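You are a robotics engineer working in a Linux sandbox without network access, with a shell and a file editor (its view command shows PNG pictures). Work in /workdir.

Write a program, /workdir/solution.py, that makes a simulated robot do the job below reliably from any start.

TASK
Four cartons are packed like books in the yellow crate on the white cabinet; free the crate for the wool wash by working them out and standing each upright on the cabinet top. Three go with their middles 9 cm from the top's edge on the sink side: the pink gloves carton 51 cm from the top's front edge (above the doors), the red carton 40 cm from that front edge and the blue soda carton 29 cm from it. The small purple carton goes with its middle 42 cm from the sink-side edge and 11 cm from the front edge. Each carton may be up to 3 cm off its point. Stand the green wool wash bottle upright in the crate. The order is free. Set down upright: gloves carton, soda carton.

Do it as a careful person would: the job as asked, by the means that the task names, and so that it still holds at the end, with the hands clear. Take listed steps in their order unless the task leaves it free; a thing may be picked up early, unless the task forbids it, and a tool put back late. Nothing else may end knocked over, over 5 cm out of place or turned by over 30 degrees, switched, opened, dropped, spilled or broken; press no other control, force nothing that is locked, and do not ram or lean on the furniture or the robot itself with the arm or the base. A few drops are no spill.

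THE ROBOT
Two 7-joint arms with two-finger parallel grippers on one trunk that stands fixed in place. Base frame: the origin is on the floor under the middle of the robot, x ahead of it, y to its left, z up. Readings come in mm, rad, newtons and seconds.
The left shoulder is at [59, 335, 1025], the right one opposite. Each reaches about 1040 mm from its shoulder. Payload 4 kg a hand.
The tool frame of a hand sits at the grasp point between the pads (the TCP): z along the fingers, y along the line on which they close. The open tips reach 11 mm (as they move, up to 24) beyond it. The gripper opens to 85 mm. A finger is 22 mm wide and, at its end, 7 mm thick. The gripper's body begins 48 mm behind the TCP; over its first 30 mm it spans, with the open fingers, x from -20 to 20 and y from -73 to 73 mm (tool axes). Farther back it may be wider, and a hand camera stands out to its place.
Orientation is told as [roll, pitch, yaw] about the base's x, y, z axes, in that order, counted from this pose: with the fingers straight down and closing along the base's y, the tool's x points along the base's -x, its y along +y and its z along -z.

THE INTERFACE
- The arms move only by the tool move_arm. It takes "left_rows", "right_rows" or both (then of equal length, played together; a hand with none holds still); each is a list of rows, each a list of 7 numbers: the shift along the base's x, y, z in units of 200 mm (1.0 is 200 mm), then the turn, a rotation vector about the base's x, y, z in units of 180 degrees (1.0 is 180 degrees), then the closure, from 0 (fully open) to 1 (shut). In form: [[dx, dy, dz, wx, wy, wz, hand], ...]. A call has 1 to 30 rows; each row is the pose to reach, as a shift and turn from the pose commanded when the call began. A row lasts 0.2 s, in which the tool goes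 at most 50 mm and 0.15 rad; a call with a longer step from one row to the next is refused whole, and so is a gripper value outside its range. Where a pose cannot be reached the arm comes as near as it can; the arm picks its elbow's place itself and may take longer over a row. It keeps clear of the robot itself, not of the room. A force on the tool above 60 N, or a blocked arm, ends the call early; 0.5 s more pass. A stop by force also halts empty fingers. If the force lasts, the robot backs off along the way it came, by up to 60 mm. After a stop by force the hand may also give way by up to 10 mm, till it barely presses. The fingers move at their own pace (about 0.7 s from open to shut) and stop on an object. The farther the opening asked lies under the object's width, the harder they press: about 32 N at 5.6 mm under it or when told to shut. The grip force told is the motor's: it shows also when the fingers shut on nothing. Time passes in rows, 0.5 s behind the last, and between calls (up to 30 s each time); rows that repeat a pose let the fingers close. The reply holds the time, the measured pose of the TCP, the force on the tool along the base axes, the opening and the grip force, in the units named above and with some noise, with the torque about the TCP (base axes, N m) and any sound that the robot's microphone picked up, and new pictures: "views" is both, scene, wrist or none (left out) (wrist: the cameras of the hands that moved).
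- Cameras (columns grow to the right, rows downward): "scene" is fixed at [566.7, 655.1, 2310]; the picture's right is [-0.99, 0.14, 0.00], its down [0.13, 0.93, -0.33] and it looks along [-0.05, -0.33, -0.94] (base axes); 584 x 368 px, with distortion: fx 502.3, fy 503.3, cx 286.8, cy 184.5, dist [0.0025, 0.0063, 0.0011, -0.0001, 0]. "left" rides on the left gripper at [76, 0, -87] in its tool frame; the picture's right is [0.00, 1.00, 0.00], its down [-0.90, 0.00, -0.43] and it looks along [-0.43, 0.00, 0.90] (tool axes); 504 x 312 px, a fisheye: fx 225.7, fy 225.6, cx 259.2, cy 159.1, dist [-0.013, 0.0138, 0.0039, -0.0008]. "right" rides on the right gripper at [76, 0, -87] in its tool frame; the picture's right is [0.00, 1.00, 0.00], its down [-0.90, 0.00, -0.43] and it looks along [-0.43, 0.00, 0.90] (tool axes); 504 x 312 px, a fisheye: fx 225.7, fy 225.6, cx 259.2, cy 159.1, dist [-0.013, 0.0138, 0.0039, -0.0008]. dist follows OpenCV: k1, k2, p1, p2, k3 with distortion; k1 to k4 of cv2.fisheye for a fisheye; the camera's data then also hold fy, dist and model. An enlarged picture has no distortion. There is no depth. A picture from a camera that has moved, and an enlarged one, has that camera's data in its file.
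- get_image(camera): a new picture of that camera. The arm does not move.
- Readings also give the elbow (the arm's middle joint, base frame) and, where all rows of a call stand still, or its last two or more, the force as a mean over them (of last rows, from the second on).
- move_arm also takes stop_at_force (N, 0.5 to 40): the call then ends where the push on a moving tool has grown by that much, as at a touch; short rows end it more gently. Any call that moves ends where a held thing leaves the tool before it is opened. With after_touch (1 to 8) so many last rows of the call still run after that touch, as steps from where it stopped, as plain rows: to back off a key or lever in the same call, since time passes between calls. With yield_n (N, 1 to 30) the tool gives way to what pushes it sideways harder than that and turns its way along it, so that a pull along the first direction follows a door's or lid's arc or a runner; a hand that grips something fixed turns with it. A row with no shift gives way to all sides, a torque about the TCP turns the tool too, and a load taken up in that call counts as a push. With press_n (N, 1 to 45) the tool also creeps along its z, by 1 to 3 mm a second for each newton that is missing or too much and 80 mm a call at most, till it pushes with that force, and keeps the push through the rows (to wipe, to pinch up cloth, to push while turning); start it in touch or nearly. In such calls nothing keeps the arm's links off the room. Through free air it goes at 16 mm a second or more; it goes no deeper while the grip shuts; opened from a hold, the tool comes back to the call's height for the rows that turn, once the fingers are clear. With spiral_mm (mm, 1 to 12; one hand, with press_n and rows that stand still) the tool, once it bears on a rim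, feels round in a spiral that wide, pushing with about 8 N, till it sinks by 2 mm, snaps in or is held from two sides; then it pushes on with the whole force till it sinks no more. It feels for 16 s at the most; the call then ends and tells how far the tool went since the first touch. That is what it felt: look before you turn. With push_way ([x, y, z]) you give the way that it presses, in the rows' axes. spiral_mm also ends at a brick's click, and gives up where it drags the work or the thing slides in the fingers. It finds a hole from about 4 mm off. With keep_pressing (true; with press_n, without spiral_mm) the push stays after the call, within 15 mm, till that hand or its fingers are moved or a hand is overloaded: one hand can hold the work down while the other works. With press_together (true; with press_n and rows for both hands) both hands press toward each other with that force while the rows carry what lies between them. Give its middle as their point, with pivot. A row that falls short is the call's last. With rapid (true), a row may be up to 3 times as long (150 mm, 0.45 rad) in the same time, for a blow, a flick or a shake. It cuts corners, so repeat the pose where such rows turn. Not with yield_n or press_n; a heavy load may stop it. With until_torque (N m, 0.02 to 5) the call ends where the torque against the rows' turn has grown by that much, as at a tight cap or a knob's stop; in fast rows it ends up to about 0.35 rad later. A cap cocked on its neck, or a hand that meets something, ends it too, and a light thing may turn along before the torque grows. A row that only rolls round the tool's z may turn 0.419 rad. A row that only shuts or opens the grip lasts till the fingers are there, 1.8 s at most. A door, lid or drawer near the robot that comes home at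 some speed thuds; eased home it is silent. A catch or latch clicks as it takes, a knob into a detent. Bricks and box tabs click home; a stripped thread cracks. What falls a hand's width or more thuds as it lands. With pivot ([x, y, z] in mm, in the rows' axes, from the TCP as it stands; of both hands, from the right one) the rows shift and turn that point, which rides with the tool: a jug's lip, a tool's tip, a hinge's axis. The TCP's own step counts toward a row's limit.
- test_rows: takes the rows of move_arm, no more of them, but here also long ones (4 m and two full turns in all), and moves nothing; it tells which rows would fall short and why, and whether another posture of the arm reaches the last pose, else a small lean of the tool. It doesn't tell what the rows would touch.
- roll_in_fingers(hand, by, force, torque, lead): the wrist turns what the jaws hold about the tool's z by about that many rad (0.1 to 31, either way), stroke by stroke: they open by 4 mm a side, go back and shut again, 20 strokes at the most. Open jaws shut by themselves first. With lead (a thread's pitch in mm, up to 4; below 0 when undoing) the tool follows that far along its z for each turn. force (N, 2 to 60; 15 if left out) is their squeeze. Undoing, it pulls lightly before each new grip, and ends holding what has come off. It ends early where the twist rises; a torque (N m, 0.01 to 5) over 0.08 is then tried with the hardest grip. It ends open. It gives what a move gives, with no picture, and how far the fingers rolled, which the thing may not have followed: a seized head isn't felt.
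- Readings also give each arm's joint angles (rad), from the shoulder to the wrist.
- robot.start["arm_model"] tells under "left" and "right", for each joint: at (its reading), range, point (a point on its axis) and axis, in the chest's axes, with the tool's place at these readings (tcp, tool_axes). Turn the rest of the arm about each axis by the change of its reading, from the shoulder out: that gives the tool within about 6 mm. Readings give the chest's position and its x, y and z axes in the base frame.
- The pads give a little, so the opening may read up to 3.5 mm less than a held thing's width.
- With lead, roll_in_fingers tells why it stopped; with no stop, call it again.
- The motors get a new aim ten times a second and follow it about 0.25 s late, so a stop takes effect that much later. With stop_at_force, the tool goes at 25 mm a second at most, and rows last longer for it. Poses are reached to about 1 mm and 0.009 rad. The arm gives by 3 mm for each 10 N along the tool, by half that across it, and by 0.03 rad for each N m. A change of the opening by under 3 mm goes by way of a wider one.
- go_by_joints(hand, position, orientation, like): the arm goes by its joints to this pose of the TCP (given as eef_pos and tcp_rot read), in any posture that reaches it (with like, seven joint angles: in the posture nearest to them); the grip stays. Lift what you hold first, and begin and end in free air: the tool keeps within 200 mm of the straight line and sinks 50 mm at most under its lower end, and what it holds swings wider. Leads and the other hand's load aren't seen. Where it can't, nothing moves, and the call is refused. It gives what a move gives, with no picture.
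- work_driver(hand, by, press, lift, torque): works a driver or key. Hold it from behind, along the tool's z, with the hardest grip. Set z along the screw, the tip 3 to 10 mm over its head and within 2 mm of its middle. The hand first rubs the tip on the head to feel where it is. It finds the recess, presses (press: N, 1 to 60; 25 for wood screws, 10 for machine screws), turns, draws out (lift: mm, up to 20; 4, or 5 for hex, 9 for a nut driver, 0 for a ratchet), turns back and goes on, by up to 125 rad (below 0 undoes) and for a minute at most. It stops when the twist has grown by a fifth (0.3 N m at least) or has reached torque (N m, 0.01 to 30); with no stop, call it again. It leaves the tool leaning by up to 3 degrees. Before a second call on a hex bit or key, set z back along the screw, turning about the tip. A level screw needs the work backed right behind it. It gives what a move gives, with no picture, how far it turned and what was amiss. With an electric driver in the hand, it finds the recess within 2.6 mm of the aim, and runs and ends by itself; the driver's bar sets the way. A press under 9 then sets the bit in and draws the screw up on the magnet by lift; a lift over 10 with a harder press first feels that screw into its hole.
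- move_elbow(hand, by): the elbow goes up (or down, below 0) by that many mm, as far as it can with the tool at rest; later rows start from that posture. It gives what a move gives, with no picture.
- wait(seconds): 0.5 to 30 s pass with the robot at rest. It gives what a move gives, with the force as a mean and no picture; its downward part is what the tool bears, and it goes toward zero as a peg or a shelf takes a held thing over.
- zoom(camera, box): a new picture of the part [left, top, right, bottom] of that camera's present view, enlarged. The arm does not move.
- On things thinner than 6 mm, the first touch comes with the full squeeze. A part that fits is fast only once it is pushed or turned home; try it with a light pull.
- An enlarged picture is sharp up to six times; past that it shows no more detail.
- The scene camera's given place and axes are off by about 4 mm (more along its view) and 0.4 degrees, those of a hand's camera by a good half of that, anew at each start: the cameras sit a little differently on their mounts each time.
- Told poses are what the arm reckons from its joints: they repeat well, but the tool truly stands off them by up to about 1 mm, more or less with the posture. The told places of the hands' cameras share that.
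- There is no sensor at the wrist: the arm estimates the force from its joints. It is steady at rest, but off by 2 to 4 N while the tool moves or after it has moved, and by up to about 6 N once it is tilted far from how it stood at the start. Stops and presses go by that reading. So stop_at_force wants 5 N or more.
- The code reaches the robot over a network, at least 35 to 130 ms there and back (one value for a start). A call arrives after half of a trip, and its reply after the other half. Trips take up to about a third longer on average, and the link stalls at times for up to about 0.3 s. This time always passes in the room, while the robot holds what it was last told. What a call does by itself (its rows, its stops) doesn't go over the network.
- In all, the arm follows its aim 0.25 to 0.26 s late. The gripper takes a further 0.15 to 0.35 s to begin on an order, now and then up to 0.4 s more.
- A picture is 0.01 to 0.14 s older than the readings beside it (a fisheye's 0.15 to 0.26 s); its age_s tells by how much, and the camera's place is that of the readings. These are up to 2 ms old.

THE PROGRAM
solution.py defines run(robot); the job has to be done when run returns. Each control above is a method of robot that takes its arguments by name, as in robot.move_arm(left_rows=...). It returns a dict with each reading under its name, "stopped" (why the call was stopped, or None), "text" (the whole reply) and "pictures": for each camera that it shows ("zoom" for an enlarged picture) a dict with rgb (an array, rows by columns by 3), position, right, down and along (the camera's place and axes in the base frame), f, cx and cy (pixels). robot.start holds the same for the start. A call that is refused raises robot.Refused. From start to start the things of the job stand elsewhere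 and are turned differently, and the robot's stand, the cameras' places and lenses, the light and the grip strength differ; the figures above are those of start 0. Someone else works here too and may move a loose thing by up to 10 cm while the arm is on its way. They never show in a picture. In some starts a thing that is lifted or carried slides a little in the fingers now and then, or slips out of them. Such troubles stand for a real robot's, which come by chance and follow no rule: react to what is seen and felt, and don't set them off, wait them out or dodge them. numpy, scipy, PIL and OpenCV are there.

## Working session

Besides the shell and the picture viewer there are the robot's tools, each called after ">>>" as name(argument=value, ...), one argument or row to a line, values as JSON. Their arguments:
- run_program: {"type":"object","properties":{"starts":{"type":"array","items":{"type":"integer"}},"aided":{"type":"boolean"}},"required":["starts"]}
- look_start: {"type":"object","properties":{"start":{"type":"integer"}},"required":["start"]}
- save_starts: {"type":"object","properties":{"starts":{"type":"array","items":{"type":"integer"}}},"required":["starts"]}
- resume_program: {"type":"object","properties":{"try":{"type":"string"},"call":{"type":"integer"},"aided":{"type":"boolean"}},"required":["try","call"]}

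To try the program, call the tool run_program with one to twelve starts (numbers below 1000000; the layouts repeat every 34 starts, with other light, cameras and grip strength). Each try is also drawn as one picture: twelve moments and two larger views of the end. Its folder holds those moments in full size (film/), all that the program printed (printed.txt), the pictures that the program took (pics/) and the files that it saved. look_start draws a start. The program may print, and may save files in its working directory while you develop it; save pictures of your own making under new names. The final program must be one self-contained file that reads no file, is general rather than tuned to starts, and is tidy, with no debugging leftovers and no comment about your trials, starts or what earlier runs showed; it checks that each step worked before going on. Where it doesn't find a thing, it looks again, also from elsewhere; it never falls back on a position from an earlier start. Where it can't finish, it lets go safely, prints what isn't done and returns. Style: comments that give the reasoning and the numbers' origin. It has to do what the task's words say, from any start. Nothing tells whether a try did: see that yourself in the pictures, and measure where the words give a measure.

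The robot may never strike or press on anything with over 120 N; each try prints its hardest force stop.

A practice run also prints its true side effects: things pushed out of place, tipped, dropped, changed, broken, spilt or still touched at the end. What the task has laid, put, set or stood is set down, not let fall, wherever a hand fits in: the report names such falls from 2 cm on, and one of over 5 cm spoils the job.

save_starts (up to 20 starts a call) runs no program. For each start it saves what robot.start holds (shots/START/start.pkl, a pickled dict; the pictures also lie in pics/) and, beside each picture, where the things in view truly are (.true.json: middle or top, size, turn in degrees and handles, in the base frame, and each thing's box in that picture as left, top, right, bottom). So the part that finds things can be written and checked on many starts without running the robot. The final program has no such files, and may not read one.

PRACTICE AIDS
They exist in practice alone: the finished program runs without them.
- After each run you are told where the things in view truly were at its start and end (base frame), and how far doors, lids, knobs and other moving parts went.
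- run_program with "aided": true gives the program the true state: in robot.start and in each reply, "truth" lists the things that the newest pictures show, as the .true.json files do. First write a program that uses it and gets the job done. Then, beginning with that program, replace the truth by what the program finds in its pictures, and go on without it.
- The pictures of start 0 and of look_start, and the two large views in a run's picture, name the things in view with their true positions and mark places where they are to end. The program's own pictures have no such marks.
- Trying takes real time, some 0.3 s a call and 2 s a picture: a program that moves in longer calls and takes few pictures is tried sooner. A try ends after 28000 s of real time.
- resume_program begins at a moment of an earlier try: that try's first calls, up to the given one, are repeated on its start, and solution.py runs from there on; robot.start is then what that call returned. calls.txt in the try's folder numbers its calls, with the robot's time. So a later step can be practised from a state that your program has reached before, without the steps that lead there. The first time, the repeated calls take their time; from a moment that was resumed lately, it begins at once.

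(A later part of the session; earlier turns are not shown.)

```bash
cd /workdir && cat src/d_world.py
```

```text
# ------------------------------------------------------------ grasps and plans

# The tallest carton can be pinched above its neighbours; each one taken then frees the next.
ORDER = ("pink", "blue", "red", "purple", "bottle")

COLLAR = 48.0            # width of the collar under the wool wash's cap, where it is held
COLLAR_DEPTH = 53.0      # from the cap's top to just under that collar
EASING = 12.0            # a lift that takes most of a thing's weight off the top while it slides

# Where a thing may go, the cost of each spot, and the heading that it should have there, if any.
Aim = namedtuple("Aim", "spots costs askew", defaults=[None])
Plan = namedtuple("Plan", "cost side grasp depth release")


def grip_width(thing):
    return thing.size[1] if thing.carton else COLLAR


def open_width(thing):
    """The opening on the way in: room for the cameras' error, yet slim among the neighbours."""
    return grip_width(thing) + (20 if thing.carton else 30)


def full_depth(thing, tilt):
    """How far under a thing's top the pads go: a carton must stay clear of the fingers' links."""
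    if not thing.carton:
        return COLLAR_DEPTH
    return min(40.0, 49 * np.cos(np.radians(tilt)) - 9 * np.sin(np.radians(tilt)))


def grasp_pose(thing, heading, tilt, depth):
    """The pose with the pads at the thing's middle, their lowest corner `depth` under its top."""
    if thing.carton:
        heading += wrap(thing.yaw - heading, 180)
    tip, sin, cos = tip_reach(grip_width(thing)), np.sin(np.radians(tilt)), np.cos(np.radians(tilt))
    # The part of a pad that bears lies round a point 14 mm from the tip; a pad is 22 mm wide.
    x, y, z = thing.top - (tip - 14) * sin * about_z(heading)[:, 0]
    return np.array([x, y, z - depth + tip * cos + 11 * sin, heading, tilt])


def backed(poses, distance):
    """The poses drawn back along the fingers."""
    moved = np.array(poses)
    moved[..., :3] -= distance * tool_axes(poses)[..., 2]
    return moved


def stand_off(thing, poses):
    """Where the open fingers are just clear: above a carton, in front of the bottle's cap."""
    return poses + 55 * RISE if thing.carton else backed(poses, 55)


def in_tool(pose, points):
    return (points - pose[:3]) @ tool_axes(pose)


def carried(thing, grasp, pose):
    """Where a thing taken at one pose of the hand is at another."""
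    turn = tool_axes(pose) @ tool_axes(grasp).T
    return thing.at(pose[:3] + turn @ (thing.place - grasp[:3]), turn @ thing.turn)


def tightness(clear, spare):
    """A cost for a pose at which the hand works; infinite where it would touch or can't reach."""
    cost = 400 / (np.maximum(clear, 0) + 4) + 8 * ramp(spare, 35, 0)
    return np.where((clear > 2) & (spare > 0), cost, np.inf)


class World:
    """Where everything is thought to be, and what the arms could do there."""

    def __init__(self, shoulders):
        self.shoulders = shoulders
        self.things = catalogue()
        self.top = Thing("top", [block(0, TOP_SIZE[0], 0, TOP_SIZE[1], -200, 0)])
        self.fixed = []

    def set_top(self, corner, turn):
        self.top = self.top.at(corner, turn)
        self.fixed = [fixture.at(corner, turn) for fixture in fixtures()]

    def overhead(self):
        """The fixtures that can hide a thing from a camera above them."""
        return [fixture.balls(50) for fixture in self.fixed if fixture.low[2] > 400]

    def on_top(self, from_front, from_sink):
        return self.top.place + self.top.turn @ [from_front, from_sink, 0.0]

    def grid_on_top(self, from_front, from_sink):
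        return self.top.place + grid(from_front, from_sink, 0) @ self.top.turn.T

    def others(self, key):
        return [thing for name, thing in self.things.items()
                if name != key and thing.place is not None]

    def obstacles(self, key=None, shut_crate=False):
        """All but one thing. To a load in transit the crate is a solid block."""
        found = self.fixed + self.others(key)
        if shut_crate:
            found = [Thing(each.name, each.outline).at(each.place, each.turn) for each in found]
        return found

    def in_crate(self, points):
        crate = self.things["crate"]
        local = (points - crate.place) @ crate.turn
        return np.all(np.abs(local[..., :2]) < crate.high[:2], axis=-1)

    def floor_at(self, points):
        return TOP + FLOOR * self.in_crate(points)

    def miss(self, key):
        """How far a carton's middle is from its point."""
        return np.linalg.norm((self.things[key].middle - self.on_top(*GOALS[key]))[:2])

    def in_place(self, key):
        """Whether a thing is known to be where the task wants it. 8 mm are kept back for errors."""
        thing = self.things[key]
        if thing.place is None:
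            return False
        return self.miss(key) < GOAL_TOLERANCE - 8 if thing.carton else self.in_crate(thing.place)

    def spots_round(self, point, reach, step):
        """Places to stand on, in the crate or beside it, near a point."""
        spots = point + grid(*[np.arange(-reach, reach + 1, step)] * 2, 0)
        spots[:, 2] = self.floor_at(spots)
        return spots

    def all_spots(self):
        """Places to stand on all over the top."""
        spots = self.grid_on_top(range(30, 600, 22), range(30, 800, 22))
        spots[:, 2] = self.floor_at(spots)
        return spots

    def packed(self):
        """The cartons that are in the crate, or yet to be found there."""
        return [key for key in ORDER[:4]
                if self.things[key].place is None or self.in_crate(self.things[key].place)]

    def bearing(self, side, point):
        x, y = (point - self.shoulders[side])[:2]
        return np.degrees(np.arctan2(y, x))

    def goal(self, key):
        """The spots at which the task wants a thing."""
        if key == "bottle":
            crate, offsets = self.things["crate"], grid((-20, 0, 20), (-30, 0, 30), 0)
            return Aim(crate.place + offsets @ crate.turn.T, np.linalg.norm(offsets, axis=1) / 10)
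        # Up to half of the tolerance may be spent on room; the rest is for the measuring error.
        offsets = np.vstack([[0, 0, 0], 7 * about_z(np.arange(0, 360, 90))[:, :, 0],
                             14 * about_z(np.arange(0, 360, 45))[:, :, 0]])
        # The points in the row are closer together than the cartons are long, so the two nearer
        # ones stand askew like parked cars, which also leaves room for the fingers between them.
        return Aim(self.on_top(*GOALS[key]) + offsets, np.linalg.norm(offsets, axis=1) ** 2 / 25,
                   65 if key in ("red", "blue") else None)

    def out_of_the_way(self):
        """Spots for the wool wash that are close to it, but well back from the cartons' row."""
        offsets = grid(range(380, 561, 20), range(240, 321, 20), 0)
        spots = self.top.place + offsets @ self.top.turn.T
        return Aim(spots, np.linalg.norm(spots - self.things["bottle"].place, axis=1) / 25
                   + 8 * ramp(offsets[:, 1], 280, 230))

    def anywhere_near(self, key, avoided):
        """Spots all over the top, the nearer to the thing the better, but not the avoided ones."""
        spots = self.grid_on_top(range(80, 541, 65), range(80, 721, 65))
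        for place in avoided:
            spots = spots[np.linalg.norm((spots - place)[:, :2], axis=1) > 100]
        return Aim(spots, np.linalg.norm(spots - self.things[key].place, axis=1) / 10)

    def finger_room(self, key, side, gap, poses):
        """The hand's clearance from all but the thing, open and closed: closing tips go deeper."""
        return np.min([Reach(self.shoulders[side], width, self.obstacles(key)).room(poses)[0]
                       for width in (gap, grip_width(self.things[key]))], axis=0)

    def grasps(self, key):
        """Ways to take an upright thing: cost, side, pose and depth of each."""
        thing, found = self.things[key], []
        packed = thing.carton and self.in_crate(thing.place)
        for side, shoulder in self.shoulders.items():
            bearing = self.bearing(side, thing.place)
            if thing.carton:
                ways = itertools.product([bearing], range(0, 60, 5))
            else:
                ways = itertools.product(bearing + np.arange(-55, 56, 5), range(40, 86, 5))
            poses = np.array([grasp_pose(thing, *way, full_depth(thing, way[1])) for way in ways])
            arm = Reach(shoulder, open_width(thing), self.obstacles(key))
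            # In the crate the neighbours only limit the depth, but the arm must be able to go high.
            lifted = [poses + rise * RISE for rise in ((200,) if packed else (0, EASING))]
            clear, spare = np.min([*map(arm.room, (stand_off(thing, poses), *lifted))], axis=0)
            too_far = np.maximum(-Reach(shoulder, 0, weight=thing.weight).room(poses)[1], 0)
            costs = (tightness(clear, spare) + 0.2 * too_far + 0.06 * np.abs(poses[:, 3] - bearing)
                     + 0.15 * np.abs(poses[:, 4] - (10 if thing.carton else 60)))
            for index in np.argsort(costs)[:min(12, np.isfinite(costs).sum())]:
                depth = full_depth(thing, poses[index, 4])
                rises = np.arange(0, depth - 11 if packed else 1)
                column = poses[index] + np.outer(rises, RISE)
                free = self.finger_room(key, side, open_width(thing), column) > 3.5
                if free.any():
                    rise = rises[free][0]
                    found.append((costs[index] - 0.5 * min(depth - rise, 32), side,
                                  poses[index] + rise * RISE, depth - rise))
        return found

    def release(self, key, side, hold, aim):
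        """The cost and pose of the best way to stand a thing, held at the given pose, on an aim."""
        thing = self.things[key]
        bearing = self.bearing(side, aim.spots[np.argmin(aim.costs)])
        headings = bearing - np.sign(self.shoulders[side][1]) * np.arange(-40, 81, 10)
        points = probe_points(thing)
        foot = np.append(thing.place[:2], points[:, 2].min())
        poses = np.array([[*(np.append(spot[:2], self.floor_at(spot))
                             + about_z(heading - hold[3]) @ (hold[:3] - foot)), heading, hold[4]]
                          for spot in aim.spots for heading in headings])
        # The load's foot is raised, so that what it is to stand on doesn't count as in the way.
        points[:, 2] = np.maximum(points[:, 2], foot[2] + ROOMY + FLOOR)
        shape = self.shoulders[side], open_width(thing) - 6, self.obstacles(key)
        loaded = Reach(*shape, in_tool(hold, points), thing.weight)
        costs = tightness(*np.min([loaded.room(poses), loaded.room(poses + 45 * RISE),
                                   Reach(*shape).room(stand_off(thing, poses))], axis=0))
        costs += np.repeat(aim.costs, len(headings))
        if aim.askew:
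            costs += 0.3 * np.abs(np.abs(poses[:, 3]) - aim.askew)
        else:
            costs += 0.06 * np.abs(poses[:, 3] - bearing)
        return costs.min(), poses[np.argmin(costs)]

    def plans(self, key, aim):
        """Ways to take a thing and stand it on an aim, the cheapest first."""
        found = []
        for cost, side, grasp, depth in self.grasps(key):
            more, release = self.release(key, side, grasp, aim)
            if np.isfinite(more):
                found.append(Plan(cost + more, side, grasp, depth, release))
        return sorted(found, key=lambda plan: plan.cost)

    def bottle_in_the_way(self, keys):
        """Whether the wool wash costs one of these cartons the room it needs at its point."""
        trial = copy.copy(self)
        trial.things = dict(self.things)
        for key in keys:
            plans = trial.plans(key, trial.goal(key))
            if not plans:
                point = self.on_top(*GOALS[key]) + 50 * UP
                return self.things["bottle"].distance(point[None])[0] < 120
            _, side, grasp, _, release = plans[0]
            thing = trial.things[key] = carried(trial.things[key], grasp, release)
            arm = Reach(self.shoulders[side], open_width(thing), [self.things["bottle"]],
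                        in_tool(release, probe_points(thing)))
            if arm.room(np.array([release, stand_off(thing, release)]))[0].min() < 15:
                return True
        return False

    def loosening(self, key, side, hold, depth):
        """For a carton held by its very top: the sideways shift that makes most room for slim-set
        fingers to go `depth` deeper, or None if no shift is enough."""
        thing = self.things[key]
        shifts = np.outer(np.outer(range(15), [1, -1]), np.append(tool_axes(hold)[:, 1], [0, 0]))
        points = probe_points(thing)
        points[:, 2] = np.maximum(points[:, 2], thing.place[2] + 20)
        play = np.min([other.distance(points + shifts[:, None, :3]).min(axis=1)
                       for other in self.others(key)], axis=0)
        play = np.minimum.accumulate(play.reshape(-1, 2)).ravel()     # each way, up to a touch
        deeper = hold + shifts - depth * RISE
        room = np.minimum(self.finger_room(key, side, grip_width(thing) + 5, deeper), 3)
        room[play < min(1, play[0])] = -np.inf
        # A neighbour that is only brushed by a finger leans a little and comes back.
        return shifts[np.argmax(room)] if room.max() > -3 else None

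    def look_pose(self, key, side, pose):
        """A pose as far behind the stand-off as there is room, with the thing well in view."""
        thing = self.things[key]
        start = stand_off(thing, pose)
        paths = np.array([np.linspace(start, backed(start, back) + rise * RISE, 8)
                          for back in (80, 40, 0) for rise in (20, 0)])
        arm = Reach(self.shoulders[side], open_width(thing), self.obstacles(key))
        clear = arm.room(paths.reshape(-1, 5))[0].reshape(len(paths), -1).min(axis=1)
        return paths[np.argmax(clear >= min(12, clear[-1] - 1)), -1]

    def free_route(self, side, gap, start, goal, other_arm):
        return Reach(self.shoulders[side], gap, self.obstacles() + [other_arm]).route(start, goal)

    def drawn_in(self, key, side, hold):
        """Where the arm is strong enough to lift a held thing: the pose itself, or else the best
        one to which it can slide the thing along the top. None if there is no such pose."""
        thing = self.things[key]
        points = probe_points(thing)
        points[:, 2] = np.maximum(points[:, 2], thing.place[2] + ROOMY)
        shape = self.shoulders[side], grip_width(thing), self.obstacles(key), in_tool(hold, points)
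        ways = about_z(self.bearing(side, hold[:3]) + np.arange(120.0, 241, 10))[:, :, 0]
        lengths = np.arange(0, 200, 5)
        poses = hold + np.pad((ways[:, None] * lengths[:, None]).reshape(-1, 3), ((0, 0), (0, 2)))
        lifted = Reach(*shape, thing.weight).room(poses + 30 * RISE)[1].reshape(len(ways), -1)
        if lifted[0, 0] > 0:
            return hold
        clear = Reach(*shape).room(poses + EASING * RISE)[0].reshape(len(ways), -1)
        # Where the thing starts out close to something, it only has to get away from it.
        clear += max(8 - clear[0, 0], 0) * ramp(lengths, 80, 0)
        on_the_way = np.minimum.accumulate(clear, axis=1)
        costs = tightness((clear + on_the_way) / 2, lifted) + lengths / 5
        costs[on_the_way < 4] = np.inf
        return poses[np.argmin(costs)] if np.isfinite(costs.min()) else None

    def carry_route(self, key, side, hold, release, other_arm):
        """A path for a held thing, from above where it is lifted to above the release."""
        thing, lift_off = self.things[key], self.drawn_in(key, side, hold)
        if lift_off is None:
            return None
        points = probe_points(thing)
        points[:, 2] -= SAG * ((points - thing.place) @ thing.turn[:, 2] < 1)
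        shape = self.shoulders[side], grip_width(thing)
        obstacles, load = self.obstacles(key, shut_crate=True), in_tool(hold, points)
        ends = []
        for pose in (lift_off, release):
            # In the crate the way is straight up or down, past the rim and the other cartons.
            beside = [other for other in obstacles
                      if self.in_crate(pose[:3]) and self.in_crate(other.place)]
            poses = pose + np.arange(LOW, 260, 3)[:, None] * RISE
            ends.append(poses[np.argmax(Reach(*shape, beside, load).room(poses)[0] > 20)])
        return Reach(*shape, obstacles + [other_arm], load, thing.weight, self.top).route(*ends)
```

```bash
cd /workdir && cat src/e_arm.py src/f_eyes.py src/g_grip.py
```

```text
# ------------------------------------------------------------------ the arms

ZERO_AXES = np.diag([-1.0, 1.0, -1.0])     # the tool's axes where tcp_rot reads zero
FULL_GAP = 85.0
# Strides in mm a row. The turn per row is a fifth of that in degrees: 7 at most, of 8.6 allowed.
TRAVEL, CARRY, CAREFUL, FEELING = 35.0, 24.0, 12.0, 4.0


def strides(pose, corners, stride, slow_below):
    """The rows' poses on a way through corners: at half stride round each, and carefully below
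    a given height."""
    poses = []
    for corner in corners:
        start, change, done = pose, corner - pose, 0.0
        length = max(np.linalg.norm(change[:3]), 5 * np.linalg.norm(change[3:]))
        while done < length and np.abs(change).max() > 1:
            step = stride / 2 if done == 0 or done > length - stride else stride
            done = min(done + (min(step, CAREFUL) if pose[2] < slow_below else step), length)
            pose = start + change * done / length
            poses.append(pose)
    return np.array(poses)


class Arm:
    """One arm: its readings, and its moves along poses."""

    def __init__(self, robot, readings, side):
        self.robot, self.readings, self.side = robot, readings, side
        self.model = robot.start["arm_model"][side]
        self.shoulder = np.add(readings["chest position"], self.model["point"][1])
        self.asked = FULL_GAP      # the opening that every row repeats

    def read(self, name):
        return np.array(self.readings[f"{self.side}_{name}"], float)

    @property
    def axes(self):
        return Rotation.from_euler("xyz", self.read("tcp_rot")).as_matrix() @ ZERO_AXES

    @property
    def pose(self):
        axes = self.axes
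        angles = np.arctan2([axes[0, 1], axes[2, 0]], [-axes[1, 1], -axes[2, 2]])
        return np.append(self.read("eef_pos"), np.degrees(angles))

    def body(self):
        """The hand and both links, as something that is in the way."""
        hand = hand_balls(FULL_GAP)
        middles, elbow = self.read("eef_pos") + hand[:, :3] @ self.axes.T, self.read("elbow")
        links = [np.linspace(middles[-1], elbow, 6), np.linspace(elbow, self.shoulder, 8)]
        return Balls(np.vstack([middles, *links]), np.append(hand[:, 3], [55] * 14))

    def own(self, pose):
        """A pose that is given for the left arm, mirrored if this is the right one."""
        return np.array(pose, float) * (1 if self.side == "left" else [1, -1, 1, -1, 1])

    def is_at(self, pose):
        return np.linalg.norm((self.pose - pose) * SWING) < 15

    def rows(self, shifts, turns):
        """The argument for move_arm, from shifts in mm and rotation vectors in rad."""
        closure = np.full(len(shifts), 1 - self.asked / FULL_GAP)
        rows = np.column_stack([shifts / 200, turns / np.pi, closure])
        return {f"{self.side}_rows": rows.tolist()}

    def rows_to(self, poses):
        return self.rows(poses[:, :3] - self.read("eef_pos"),
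                         Rotation.from_matrix(tool_axes(poses) @ self.axes.T).as_rotvec())

    def play(self, rows, **options):
        """One call of move_arm. Returns why it was stopped, or None."""
        try:
            self.readings.update(self.robot.move_arm(**rows, **options))
        except self.robot.Refused as refusal:
            raise Stuck(f"a move was refused: {refusal}") from refusal
        return self.readings["stopped"]

    def can_follow(self, corners):
        """Whether the arm's joints allow the whole path, starting from where it is."""
        reply = self.robot.test_rows(**self.rows_to(np.array(corners[:30])))
        return "would fall short" not in reply["text"]

    def follow(self, corners, stride, slow_below=0.0, **options):
        """Goes through the poses. Returns why it was stopped, or None."""
        poses = strides(self.pose, corners, stride, slow_below)
        for first in range(0, len(poses), 30):
            part = poses[first:first + 30]
            stopped = self.play(self.rows_to(part), **options)
            if stopped:
                return stopped
            lag = part[-1:, :3] - self.read("eef_pos")
            if "stop_at_force" in options and np.linalg.norm(lag) > 5:
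                # The stretched arm is so soft that it can be held up before the force has grown.
                return self.play(self.rows(-lag, 0 * lag)) or "the tool was held up"
            if not self.is_at(part[-1]):
                raise Stuck(f"the {self.side} arm did not get to where it was sent")
        return None

    def go(self, corners, stride=TRAVEL):
        """A move through free air, on which no stop is expected."""
        stopped = self.follow(corners, stride)
        if stopped:
            raise Stuck(stopped)

    def set_gap(self, gap):
        self.asked = gap
        self.play(self.rows(np.zeros((1, 3)), np.zeros((1, 3))))

    def holds(self, thing):
        """Empty fingers go on to the opening asked, and there the motor's force falls away."""
        return (self.read("finger_gap") > grip_width(thing) - 3.5
                and self.read("gripper_force") > 2.5)

    def unfold(self):
        """From the start, with the fingers down: up, and the camera round to the far side."""
        still, shares = np.zeros((12, 3)), np.linspace(0, 1, 13)[1:, None]
        # 1220 mm is above all that stands near the front edge.
        rise = max(1220 - self.read("eef_pos")[2], 0)
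        # The half turn goes the way that brings the last joint back toward its middle.
        roll = -np.pi * np.sign(self.model["axis"][6][2] * self.read("joint angles")[6])
        stopped = (self.play(self.rows(shares[1::2] * rise * UP, still[1::2]))
                   or self.play(self.rows(still, shares * roll * UP)))
        if stopped:
            raise Stuck(stopped)

    def swing_to(self, pose, posture):
        """Goes by the joints, for high poses only. Unlike rows, this ends in a known posture."""
        orientation = Rotation.from_matrix(tool_axes(pose) @ ZERO_AXES).as_euler("xyz")
        try:
            self.readings.update(self.robot.go_by_joints(
                hand=self.side, position=pose[:3].tolist(), orientation=orientation.tolist(),
                like=posture))
        except self.robot.Refused:
            self.go([pose])
        if not self.is_at(pose):
            raise Stuck(f"the {self.side} arm did not get to where it was sent")


# ------------------------------------------------- keeping the model up to date

class Unsure(Stuck):
    """Trouble that may come from a wrong model of the room, and so calls for a new look round."""


def convincing(evidence, thing):
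    """Whether enough of a fitted thing shows its colour, and little of it plain background."""
    support = evidence.support(thing)
    return support.shown > 0.2 and support.denied < 0.35


class Eyes:
    """Takes pictures and enters what they show into the world."""

    def __init__(self, robot, arms, world):
        self.robot, self.arms, self.world, self.things = robot, arms, world, world.things

    def look(self, *cameras):
        views = [View(self.robot.get_image(camera=name)["pictures"][name]) for name in cameras]
        for name, view in zip(cameras, views):
            view.hide([arm.body() for arm in self.arms if arm.side != name] + self.world.overhead())
        return views

    def search(self, key, views, spots):
        """Looks for a thing standing on any of the spots. Returns whether it was found."""
        thing, others = self.things[key], self.world.others(key)
        evidence = Evidence(thing, views, others)
        turns = about_z(np.arange(0.0, 360 if thing.carton else 180, 30))
        fit = evidence.search(spots + thing.high[2] / 2 * UP, turns, others)
        found = convincing(evidence, fit)
        if found:
            self.things[key] = fit
        return found

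    def find_room(self, views):
        """Finds the big things, then the top round the crate, then the wool wash on the top."""
        self.things.update(catalogue())
        within_reach = grid(np.arange(300, 1000, 30), np.arange(-450, 800, 30), TOP)
        # In glare the jug looks as pale as the ammonia, so each is sought with the other known.
        for key in ("jug", "ammonia", "jug", "crate"):
            if not self.search(key, views, within_reach):
                return False
        corner, turn, edges_shown = find_top(views, self.things["crate"])
        if edges_shown < 0.6:
            return False
        self.world.set_top(corner, turn)
        for view in views:
            view.hide(self.world.overhead())
        return self.search("bottle", views, self.world.all_spots())

    def find_packed(self, keys, views):
        """Finds these cartons in the crate. Returns whether all were; if not, nothing changes."""
        crate, before = self.things["crate"], dict(self.things)
        inside = crate.place + grid(range(-60, 61, 15), range(-110, 111, 10), FLOOR) @ crate.turn.T
        self.things.update({key: catalogue()[key] for key in keys})
        found = all(self.search(key, views, inside) for key in keys)
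        if not found:
            self.things.update(before)
        return found

    def locate(self, key, views):
        """Measures a thing from close by. If it isn't there, it is sought within 15 cm."""
        for attempt in range(2):
            thing = self.things[key]
            evidence = Evidence(thing, views, self.world.others(key), unhidden=thing.carton)
            fit = evidence.refine(thing, 6, 6, step=4, rounds=22).thing
            if convincing(evidence, fit):
                self.things[key] = fit
                return
            if attempt or not self.search(key, views, self.world.spots_round(thing.place, 150, 15)):
                raise Unsure(f"the {thing.name} is not seen standing near its last place")

    def gone(self, key, views):
        """Whether a thing's place shows more background than its white print can account for."""
        thing = self.things[key]
        return Evidence(thing, views, self.world.others(key)).support(thing).denied > 0.65

    def fallen(self, key, views):
        """Whether a thing that was found standing fits better still as lying on any side."""
        if key in self.world.packed():     # too little of a carton shows there to tell
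            return False
        thing = self.things[key]
        evidence = Evidence(thing, views, self.world.others(key))
        spots, fits = self.world.spots_round(thing.place, 150, 25), [thing]
        for angles in ([90, 0], [0, 90], [0, -90]):
            tipped = Rotation.from_euler("xy", angles, degrees=True).as_matrix()
            fits.append(evidence.search(spots + abs(tipped[2] @ thing.size) / 2 * UP,
                                        about_z(np.arange(0, 360, 30)) @ tipped))
        scores = [evidence.agreement(fit.place[None], fit.turn[None], 6) for fit in fits]
        return np.argmax(scores) > 0

    def notice_moves(self, views, busy=None):
        """Follows the free-standing things that are clearly no longer where they were.

        White labels look like background too, so a new place must explain clearly more colour.
        """
        packed = self.world.packed()
        for key in [key for key in self.things if key != busy and key not in packed]:
            thing = self.things[key]
            evidence = Evidence(thing, views, self.world.others(key))
            # Which end of a carton is the white one may not have shown yet.
            old = max((evidence.support(thing.at(thing.place, about_z(half) @ thing.turn))
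                       for half in (0.0, 180.0)), key=lambda support: support.area)
            spots = thing.place + grid(range(-120, 121, 20), range(-120, 121, 20), 0)
            if old.denied < 0.2 or not self.search(key, views, spots):
                continue
            fit = self.things[key]
            shift = np.linalg.norm(fit.place - thing.place)
            if shift < 25 or evidence.support(fit).area < 1.25 * old.area:
                self.things[key] = thing
            elif key == "crate":     # the cartons in it have gone along
                turn = about_z(wrap(fit.yaw - thing.yaw, 180))
                for inner in packed:
                    carton = self.things[inner]
                    self.things[inner] = carton.at(fit.place + turn @ (carton.place - thing.place),
                                                   turn @ carton.turn)


# ------------------------------------------------------------ a thing in the hand

class Grip:
    """Moves a held thing together with its model, and watches that it stays in the fingers."""

    def __init__(self, arm, key, eyes):
        self.arm, self.key, self.eyes, self.world = arm, key, eyes, eyes.world
        self.lost = False
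        self.taken, self.taken_at = self.thing, arm.pose
        self.imprint = Imprint(self.thing, *eyes.look(arm.side)) if self.thing.carton else None

    @property
    def thing(self):
        return self.world.things[self.key]

    @property
    def height(self):
        """How far the thing's lowest point is above what lies under it."""
        return probe_points(self.thing)[:, 2].min() - self.world.floor_at(self.thing.place)

    def slide(self):
        """Measures how far a carton has moved in the fingers, and moves its model with it.

        The bottle's plain round neck shows nothing of the kind; for it the finger gap has to do.
        """
        expected = carried(self.taken, self.taken_at, self.arm.pose)
        if self.imprint:
            self.world.things[self.key] = self.imprint.find(expected, self.arm.axes[:, 1],
                                                            *self.eyes.look(self.arm.side))
        return np.linalg.norm(self.thing.top - expected.top)

    def carry(self, corners, stride, slow_below=0.0, **options):
        """Takes the thing through the poses. Returns whether a touch it felt for ended the move."""
        hold = self.arm.pose
        try:
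            stopped = self.arm.follow(corners, stride, slow_below, **options) or ""
        finally:
            self.world.things[self.key] = carried(self.thing, hold, self.arm.pose)
        if "left the tool" in stopped or not self.arm.holds(self.thing):
            self.lost = True
            raise Stuck(f"the {self.thing.name} slipped out of the fingers")
        if "blocked" in stopped:     # perhaps too heavy this far out: draw it in further next time
            self.thing.weight += 1.0
        if stopped and not options:
            raise Stuck(stopped)
        return bool(stopped)

    def haul(self, route):
        """Carries the thing along a route: slowly where it is low enough to land upright if it
        slips out, and without delay where it is not."""
        self.carry(route, CARRY, slow_below=self.arm.pose[2] - self.height + LOW + 10)

    def route_to(self, aim, other_arm):
        """The path to above the aim's best spot."""
        cost, release = self.world.release(self.key, self.arm.side, self.arm.pose, aim)
        route = self.world.carry_route(self.key, self.arm.side, self.arm.pose, release, other_arm)
        if not np.isfinite(cost) or route is None:
            raise Stuck(f"no clear way for the {self.thing.name}")
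        return route

    def lift(self, route):
        """Slides the thing to under the route's start if need be, and tries the grip with a short
        lift, from which the thing can still be put back."""
        hold = self.arm.pose
        under = route[0] + (hold - route[0]) * RISE
        corners = [under + LOW * RISE]
        if np.linalg.norm((under - hold)[:2]) > 2:
            corners[:0] = hold + EASING * RISE, under + EASING * RISE
        self.carry(corners, CAREFUL)
        if self.slide() > 9 or self.thing.lean > 6:
            raise Stuck(f"the {self.thing.name} has slid in the fingers")

    def set_down(self):
        """Lowers the thing until it is felt to stand."""
        if self.height > LOW + 5:
            self.haul([self.arm.pose - (self.height - LOW) * RISE])
        for force in (6, 9):       # a stop in mid-air may be the drift of the force reading
            way = max(self.height, 0) + 10
            touched = self.carry([self.arm.pose - way * RISE], FEELING, stop_at_force=force)
            if touched and self.height < 5:
                return
        if self.height > 5:        # felt early: it has slid down in the fingers, or met something
            self.slide()
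        if self.height > 15:
            raise Stuck(f"something is under the {self.thing.name}")

    def put_anywhere(self, other_arm):
        """After trouble: stands the thing straight down if it is low, else on the nearest free
        spot. If no spot will do, it is at least lowered onto what is under it."""
        failed = []
        for elsewhere in (self.height > LOW + 10, True, True, False):
            if self.lost or self.height <= 5:
                return
            try:
                if elsewhere:
                    self.haul(self.route_to(self.world.anywhere_near(self.key, failed), other_arm))
                return self.set_down()
            except Stuck:
                failed.append(self.thing.place)
```

```bash
cd /workdir && cat src/h_job.py; cat dev.py
```

```text
# ------------------------------------------------------------------- the job

# Pairs of poses above everything on the cabinet, from which the hands' cameras survey it.
VIEWPOINTS = np.array([[[400, 330, 1260, -20, 35], [400, -240, 1260, 15, 35]],
                       [[430, 330, 1340, -25, 68], [430, -240, 1300, 25, 68]],
                       [[400, 520, 1340, -35, 60], [420, -40, 1330, 5, 60]],
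                       [[420, 120, 1330, -5, 60], [400, -440, 1310, 35, 60]]], float)
READY = [500, 40, 1300, -25, 45]     # where the left arm begins each piece of work
# Joint angles, the same for both arms: drawn back, and ready; each with the elbow up.
# Rows let the elbow wander, and joints 1 and 3 would wind up to their ends without a fresh start.
DRAWN_BACK = [0.2, -0.3, 0, 1.6, -0.2, 1.3, 0.3]
READY_POSTURE = [0.85, 0.05, 0, 1.3, 0.2, 1.05, -0.3]

# The opening asked lies this far under a thing's width. 4.6 mm gives about 15 N, which the three
# light cartons bear uncrushed; the soda and the bottle weigh 1 kg each and get the full grip.
SQUEEZE = {"pink": 4.6, "red": 4.6, "purple": 4.6, "blue": 8.0, "bottle": 8.0}
SAFE_DEPTH = 26.0     # a carton may slide some 15 mm in the fingers; its grip should outlast that
MOST_TRIES = 6


class Job:
    def __init__(self, robot):
        readings = dict(robot.start)
        self.arms = {side: Arm(robot, readings, side) for side in ("left", "right")}
        self.world = World({side: arm.shoulder for side, arm in self.arms.items()})
        self.things = self.world.things
        self.eyes = Eyes(robot, self.arms.values(), self.world)
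        self.tried = {key: [] for key in ORDER}     # the plans of the attempts so far

    # ---- moving the empty hands

    def other(self, arm):
        return next(other for other in self.arms.values() if other is not arm)

    def travel(self, arm, pose):
        route = self.world.free_route(arm.side, arm.asked, arm.pose, pose, self.other(arm).body())
        if route is None:
            raise Stuck(f"no clear way for the {arm.side} arm")
        arm.go(route[1:])

    def swing(self, arm, pose, posture):
        """Goes to a high pose by the joints, after rising clear of the things on a planned path."""
        if arm.pose[2] < 1250 or arm.pose[0] > READY[0] + 20:
            self.travel(arm, arm.own(READY))
        arm.swing_to(pose, posture)

    def park(self, arm):
        """Puts an arm beside the work and in front of it, its camera toward the cabinet."""
        middle = self.world.top.place[1] + 210       # between the row of cartons and the purple one
        aside = np.clip(410 + middle * np.sign(arm.shoulder[1]), 330, 560)
        pose = arm.own([330, aside, 1300, -25, 55])
        if not arm.is_at(pose):
            self.swing(arm, pose, DRAWN_BACK)

    def park_both(self):
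        """The hand that is further in draws back first."""
        for arm in sorted(self.arms.values(), key=lambda arm: -arm.pose[0]):
            self.park(arm)

    def make_ready(self, arm):
        self.park(self.other(arm))
        self.swing(arm, arm.own(READY), READY_POSTURE)

    # ---- looking for things

    def look_round(self):
        """Takes both hands from viewpoint to viewpoint, and yields all the views so far."""
        views = []
        for number, poses in enumerate(VIEWPOINTS):
            # The hand that goes further out moves first and makes room for the other.
            moves = sorted(zip(self.arms.values(), poses), key=lambda move: -abs(move[1][1]))
            for arm, pose in moves:
                arm.swing_to(pose, DRAWN_BACK)
            views += self.eyes.look("left", "right")
            if number:
                views += self.eyes.look("scene")
                yield views

    def look_into_crate(self, views):
        """The cartons hide each other from afar, so a hand looks at them from above."""
        crate = self.things["crate"]
        arm = self.arms["right" if crate.place[1] < 100 else "left"]
        self.make_ready(arm)
        for offset in ([-50, 0, 290], [-70, -60, 300], [-70, 60, 300]):
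            self.travel(arm, np.append(crate.place + offset, [0, 35]))
            views = views + self.eyes.look(arm.side)
            if self.eyes.find_packed(self.world.packed(), views):
                return
        raise Stuck("the cartons were not all found in the crate")

    def survey(self):
        for arm in self.arms.values():
            arm.unfold()
        for views in self.look_round():
            if self.eyes.find_room(views):
                return self.look_into_crate(views)
        raise Stuck("the cabinet top and the things on it were not all found")

    def find_again(self, key):
        """Searches the whole top for a thing, and checks the places of the others on the way."""
        self.park_both()
        for views in self.look_round():
            self.eyes.notice_moves(views, key)
            found = self.eyes.search(key, views, self.world.all_spots())
            if found and not self.eyes.fallen(key, views):
                return
        # In falling it may have taken others along.
        missing = [key] + [other for other in ORDER if self.eyes.gone(other, views)]
        self.things.update({each: catalogue()[each] for each in missing})
        raise Stuck(f"the {self.things[key].name} is not seen standing anywhere")

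    # ---- moving one thing

    def choose(self, key, aim):
        """The best plan with clear paths that the joints allow, and the way to its look pose."""
        def cost(plan):
            """A plan like one that has been tried before counts as worse."""
            return plan.cost + sum(3 * ramp(np.abs(plan.grasp - old.grasp)[3:].sum(), 15, 0)
                                   for old in self.tried[key] if old.side == plan.side)

        thing, arm = self.things[key], None
        for plan in sorted(self.world.plans(key, aim), key=cost)[:12]:
            if arm is not self.arms[plan.side]:
                arm = self.arms[plan.side]
                self.make_ready(arm)
            body = self.other(arm).body()
            carry = self.world.carry_route(key, arm.side, plan.grasp, plan.release, body)
            if carry is None:
                continue
            look_pose = self.world.look_pose(key, arm.side, plan.grasp)
            way_in = self.world.free_route(arm.side, open_width(thing), arm.pose, look_pose, body)
            if way_in is None:
                continue
            if arm.can_follow([*way_in[1:], plan.grasp, *carry, plan.release]):
                return plan, way_in[1:]
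        raise Unsure(f"no clear way to move the {thing.name}")

    def unchanged(self, before):
        """Whether all things are so near their former poses that a plan for those still holds."""
        return all(np.linalg.norm(thing.place - before[key].place) < 12
                   and (not thing.carton or abs(wrap(thing.yaw - before[key].yaw, 180)) < 10)
                   for key, thing in self.things.items())

    def approach(self, key, aim):
        """Brings an open hand to the stand-off, looking on the way. Returns the arm and plan."""
        for _ in range(4):
            plan, way_in = self.choose(key, aim)
            arm, planned_for = self.arms[plan.side], dict(self.things)
            arm.asked = open_width(self.things[key])
            arm.go(way_in)
            views = self.eyes.look(arm.side)
            self.eyes.notice_moves(views + self.eyes.look(self.other(arm).side, "scene"), key)
            self.eyes.locate(key, views)
            if self.unchanged(planned_for):
                thing = self.things[key]
                arm.go([stand_off(thing, grasp_pose(thing, *plan.grasp[3:], plan.depth))], CARRY)
                self.eyes.locate(key, views + self.eyes.look(arm.side))
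                if self.unchanged(planned_for):
                    return arm, plan
        raise Stuck(f"the {self.things[key].name} does not stay put")

    def grasp(self, arm, key, way, depth):
        """Goes in at this heading and tilt, feeling for anything in the way, and takes hold."""
        thing = self.things[key]
        pose = grasp_pose(thing, *way, depth)
        for force in (8, 12):      # the force reading drifts by some newtons: one stop may be false
            if not arm.follow([pose], FEELING + 1, stop_at_force=force):
                break
        # A finger may come to rest on a neighbour's edge; no matter, if the grip is deep enough.
        spare = depth - SAFE_DEPTH if thing.carton else 0
        if np.linalg.norm(arm.pose[:3] - pose[:3]) > max(spare, 6):
            raise Stuck(f"the fingers met something on the way to the {thing.name}")
        arm.set_gap(grip_width(thing) - SQUEEZE[key])
        if not arm.holds(thing) or arm.read("finger_gap") > grip_width(thing) + 5:
            raise Unsure(f"the fingers did not close on the {thing.name} as expected")
        # The pads have centred the thing between them, and squared a carton.
        across = arm.axes[:, 1]
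        shift = across * (across @ (arm.pose[:3] - thing.top))
        twist = wrap(arm.pose[3] - thing.yaw, 180) if thing.carton else 0.0
        self.things[key] = thing.at(thing.place + shift, about_z(thing.yaw + twist))
        return Grip(arm, key, self.eyes)

    def loosen(self, grip, more):
        """Eases a carton that is held by its very top away from its neighbour, so that the fingers
        can go that much deeper, and opens them slimly. Returns whether that was possible."""
        arm, hold = grip.arm, grip.arm.pose
        shift = self.world.loosening(grip.key, arm.side, hold, more)
        if shift is None:
            return False
        if shift.any():
            grip.carry([hold + 6 * RISE, hold + shift + 6 * RISE], CAREFUL / 2)
            grip.set_down()
        arm.set_gap(grip_width(grip.thing) + 5)
        return True

    def deliver(self, grip, aim):
        """Lifts the thing, carries it over the aim, checks that all is as planned and lowers it."""
        other = self.other(grip.arm)
        route = grip.route_to(aim(), other.body())
        grip.lift(route)
        for _ in range(3):
            grip.haul(route)
            grip.slide()
            planned_for = dict(self.things)
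            self.eyes.notice_moves(self.eyes.look(other.side, "scene"), grip.key)
            if self.unchanged(planned_for):
                return grip.set_down()
            route = grip.route_to(aim(), other.body())
        raise Stuck(f"the place for the {grip.thing.name} does not stay clear")

    def let_go(self, arm, key):
        """Opens the fingers, draws the hand back and looks where the thing stands."""
        thing, pose = self.things[key], arm.pose
        # Between the cartons in the crate there is only room for a slim opening.
        arm.set_gap(grip_width(thing) + 5 if key in self.world.packed() else open_width(thing) - 6)
        self.things[key] = thing.at(np.append(thing.place[:2], self.world.floor_at(thing.place)),
                                    about_z(thing.yaw))
        arm.go([stand_off(thing, pose)], CAREFUL)
        views = self.eyes.look(arm.side)
        arm.go([self.world.look_pose(key, arm.side, pose)], CARRY)
        views += self.eyes.look(arm.side)
        self.eyes.locate(key, views)
        if self.eyes.fallen(key, views):
            raise Unsure(f"the {thing.name} seems to have tipped over")

    def move(self, key, aim):
        """Takes a thing and stands it where `aim()` says. Whatever happens, the hand ends empty."""
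        arm, plan = self.approach(key, aim())
        if key not in self.undone():     # the close look shows it in place after all
            return
        self.tried[key].append(plan)
        try:
            grip = self.grasp(arm, key, plan.grasp[3:], plan.depth)
            depth = full_depth(grip.thing, plan.grasp[4])
            if plan.depth < SAFE_DEPTH and self.loosen(grip, depth - plan.depth):
                grip = self.grasp(arm, key, arm.pose[3:], depth)
            try:
                self.deliver(grip, aim)
            except Stuck:
                grip.put_anywhere(self.other(arm).body())
                raise
        finally:
            self.let_go(arm, key)

    # ---- the whole

    def undone(self):
        return [key for key in ORDER if not self.world.in_place(key)]

    def stand_back(self):
        """Takes both hands clear and looks over the cabinet once more."""
        self.park_both()
        views = self.eyes.look("left", "right", "scene")
        self.eyes.notice_moves(views)
        for key in [key for key in ORDER if self.eyes.gone(key, views)]:
            self.find_again(key)

    def work(self):
        self.survey()
        tries = Counter()

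        def open_steps():
            return [key for key in self.undone() if tries[key] < MOST_TRIES]

        while open_steps():
            key, row = open_steps()[0], [key for key in open_steps() if key in ORDER[:3]]
            aim = partial(self.world.goal, key)
            if tries["bottle"] < MOST_TRIES / 2 and self.world.bottle_in_the_way(row):
                key, aim = "bottle", self.world.out_of_the_way
            tries[key] += 1
            try:
                self.move(key, aim)
            except Stuck as trouble:
                print(f"Trouble: {trouble}.")
                if isinstance(trouble, Unsure):
                    self.find_again(key)
                if key in self.world.packed():
                    self.look_into_crate([])
            if not open_steps():
                self.stand_back()


def run(robot):
    job = Job(robot)
    try:
        job.work()
    except (Stuck, robot.Refused) as trouble:
        print(f"Stopped: {trouble}.")
    left = [job.things[key].name for key in job.undone()]
    print(f"Not done: {', '.join(left)}." if left else
          "Done: the cartons stand at their points and the wool wash in the crate.")


# ================= development wrapper (not part of the final program) =================
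import pickle as _pk, time as _tm, traceback as _tb, builtins as _bi
_N={'pink':'gloves box','red':'colour catcher box','blue':'washing soda box','purple':'moth sachet box','bottle':'wool wash bottle','crate':'can crate','ammonia':'ammonia bottle','jug':'bleach jug'}
_K={v:k for k,v in _N.items()}; _f=open('log.txt','w'); _L=[]; _T={}; _S={'clock':0,'tag':[]}
np.set_printoptions(precision=1,suppress=True,linewidth=250)
def _log(*a): _f.write('%5.1f '%_S['clock']+' '.join(str(x) for x in a)+'\n'); _f.flush()
def print(*a): _bi.print(*a); _log('PRINT',*a)
def _truth(r):
    for t in r.get('truth') or []:
        if t['name'] in _K and 'centre' in t: _T[_K[t['name']]]=dict(t,clock=r.get('clock',_S['clock']))
class _Proxy:
    def __init__(s,r): s._r=r; s.start=r.start; s.Refused=r.Refused; _truth(r.start); s.n=0
    def __getattr__(s,name):
        def call(**kw):
            r=getattr(s._r,name)(**kw); s.n+=1; _S['clock']=r.get('clock',_S['clock']); _truth(r); tag='/'.join(_S['tag'])
            _L.append((tag,dict(r)))
            if name=='test_rows':
                if 'fall short' in r['text']: _log('#%d'%s.n,tag,'TEST',r['text'][:200])
            elif name not in('get_image',):
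                h=kw.get('hand') or ('left' if 'left_rows' in kw else 'right'); R=Rotation.from_euler('xyz',r[h+'_tcp_rot']).as_matrix()@ZERO_AXES
                _log('#%d'%s.n,tag,h[0],len(kw.get(h+'_rows',[])),np.round(r[h+'_eef_pos']).astype(int),'%d/%d'%tuple(np.degrees(np.arctan2([R[0,1],R[2,0]],[-R[1,1],-R[2,2]])).round()),'F',np.round(r[h+'_wrist_force']).astype(int),'g',r[h+'_finger_gap'],r[h+'_gripper_force'],'q',np.round(r[h+'_joint angles'],1),(r['stopped'] or '')[16:70],r.get('heard',''))
            return r
        return call
def _err(job,k):
    th=job.things[k]; t=_T.get(k)
    if th.place is None: return k+' none'
    if t is None: return '%s at %s y%d'%(k,th.place.round(),th.yaw)
    yaw=t['yaw']+(90 if k=='crate' else 0); p=np.array(t['centre'],float)
    if k=='bottle' and t['tilt']<20: p+=5*about_z(yaw)[:,0]+[0,0,17.5]
    e=th.middle-p
    return '%s err %s y%d lean %d/%d%s'%(k,e if k in GOALS or k=='bottle' else e[:2],wrap(th.yaw-yaw,180) if k!='ammonia' else 0,th.lean,t['tilt'],' OLD' if _S['clock']-t['clock']>4 else '')
def _wrap(cls,name,after=None):
    fn=getattr(cls,name)
    def w(self,*a,**k):
        key=getattr(self,'key',None) or next((x for x in a if isinstance(x,str)),None); _S['tag'].append(name if name!='move' else key)
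        try:
            r=fn(self,*a,**k)
            if after: after(self,key,r,a)
            return r
        except Stuck as e: _log('   STUCK in',name,e); raise
        finally: _S['tag'].pop()
    setattr(cls,name,w)
_conv=convincing
def convincing(e,t): _S['sup']='sup %.2f den %.2f'%e.support(t)[:2]; return _conv(e,t)
for _n in('move','approach','park','make_ready','grasp','loosen','let_go','look_into_crate','stand_back','find_again'): _wrap(Job,_n)
for _n in('lift','set_down','put_anywhere'): _wrap(Grip,_n)
_nm=Eyes.notice_moves
def _notice(self,*a):
    b=dict(self.things); _nm(self,*a)
    for k in b:
        if self.things[k] is not b[k]: _log('   NOTICED',_err(self,k),'shift',(self.things[k].place-b[k].place).round())
Eyes.notice_moves=_notice
_wrap(Eyes,'notice_moves')
_wrap(Eyes,'search',lambda j,k,r,a:'notice_moves' in _S['tag'] or _log('   search','/'.join(_S['tag'][-3:-1]),r,_err(j,k),_S['sup']))
_wrap(Eyes,'locate',lambda j,k,r,a:_log('   locate',_err(j,k),_S['sup'],'miss %d'%j.world.miss(k) if k in GOALS else ''))
_wrap(Eyes,'fallen',lambda j,k,r,a:r and _log('   FALLEN',_err(j,k)))
_wrap(Eyes,'find_room',lambda j,k,r,a:_log('   top',j.world.top.place,'%.2f'%j.world.top.yaw))
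_wrap(Job,'choose',lambda j,k,r,a:_log('   plan',r[0].side,'%.0f'%r[0].cost,r[0].grasp,'d%d'%r[0].depth,r[0].release))
_wrap(Grip,'slide',lambda g,k,r,a:_log('   slide %.1f'%r,_err(g.world,k)))
_run=run
def run(robot):
    try: _run(_Proxy(robot))
    except Exception: _log(_tb.format_exc()); _bi.print(_tb.format_exc()[-600:])
    _pk.dump(_L,open('log.pkl','wb'))
```

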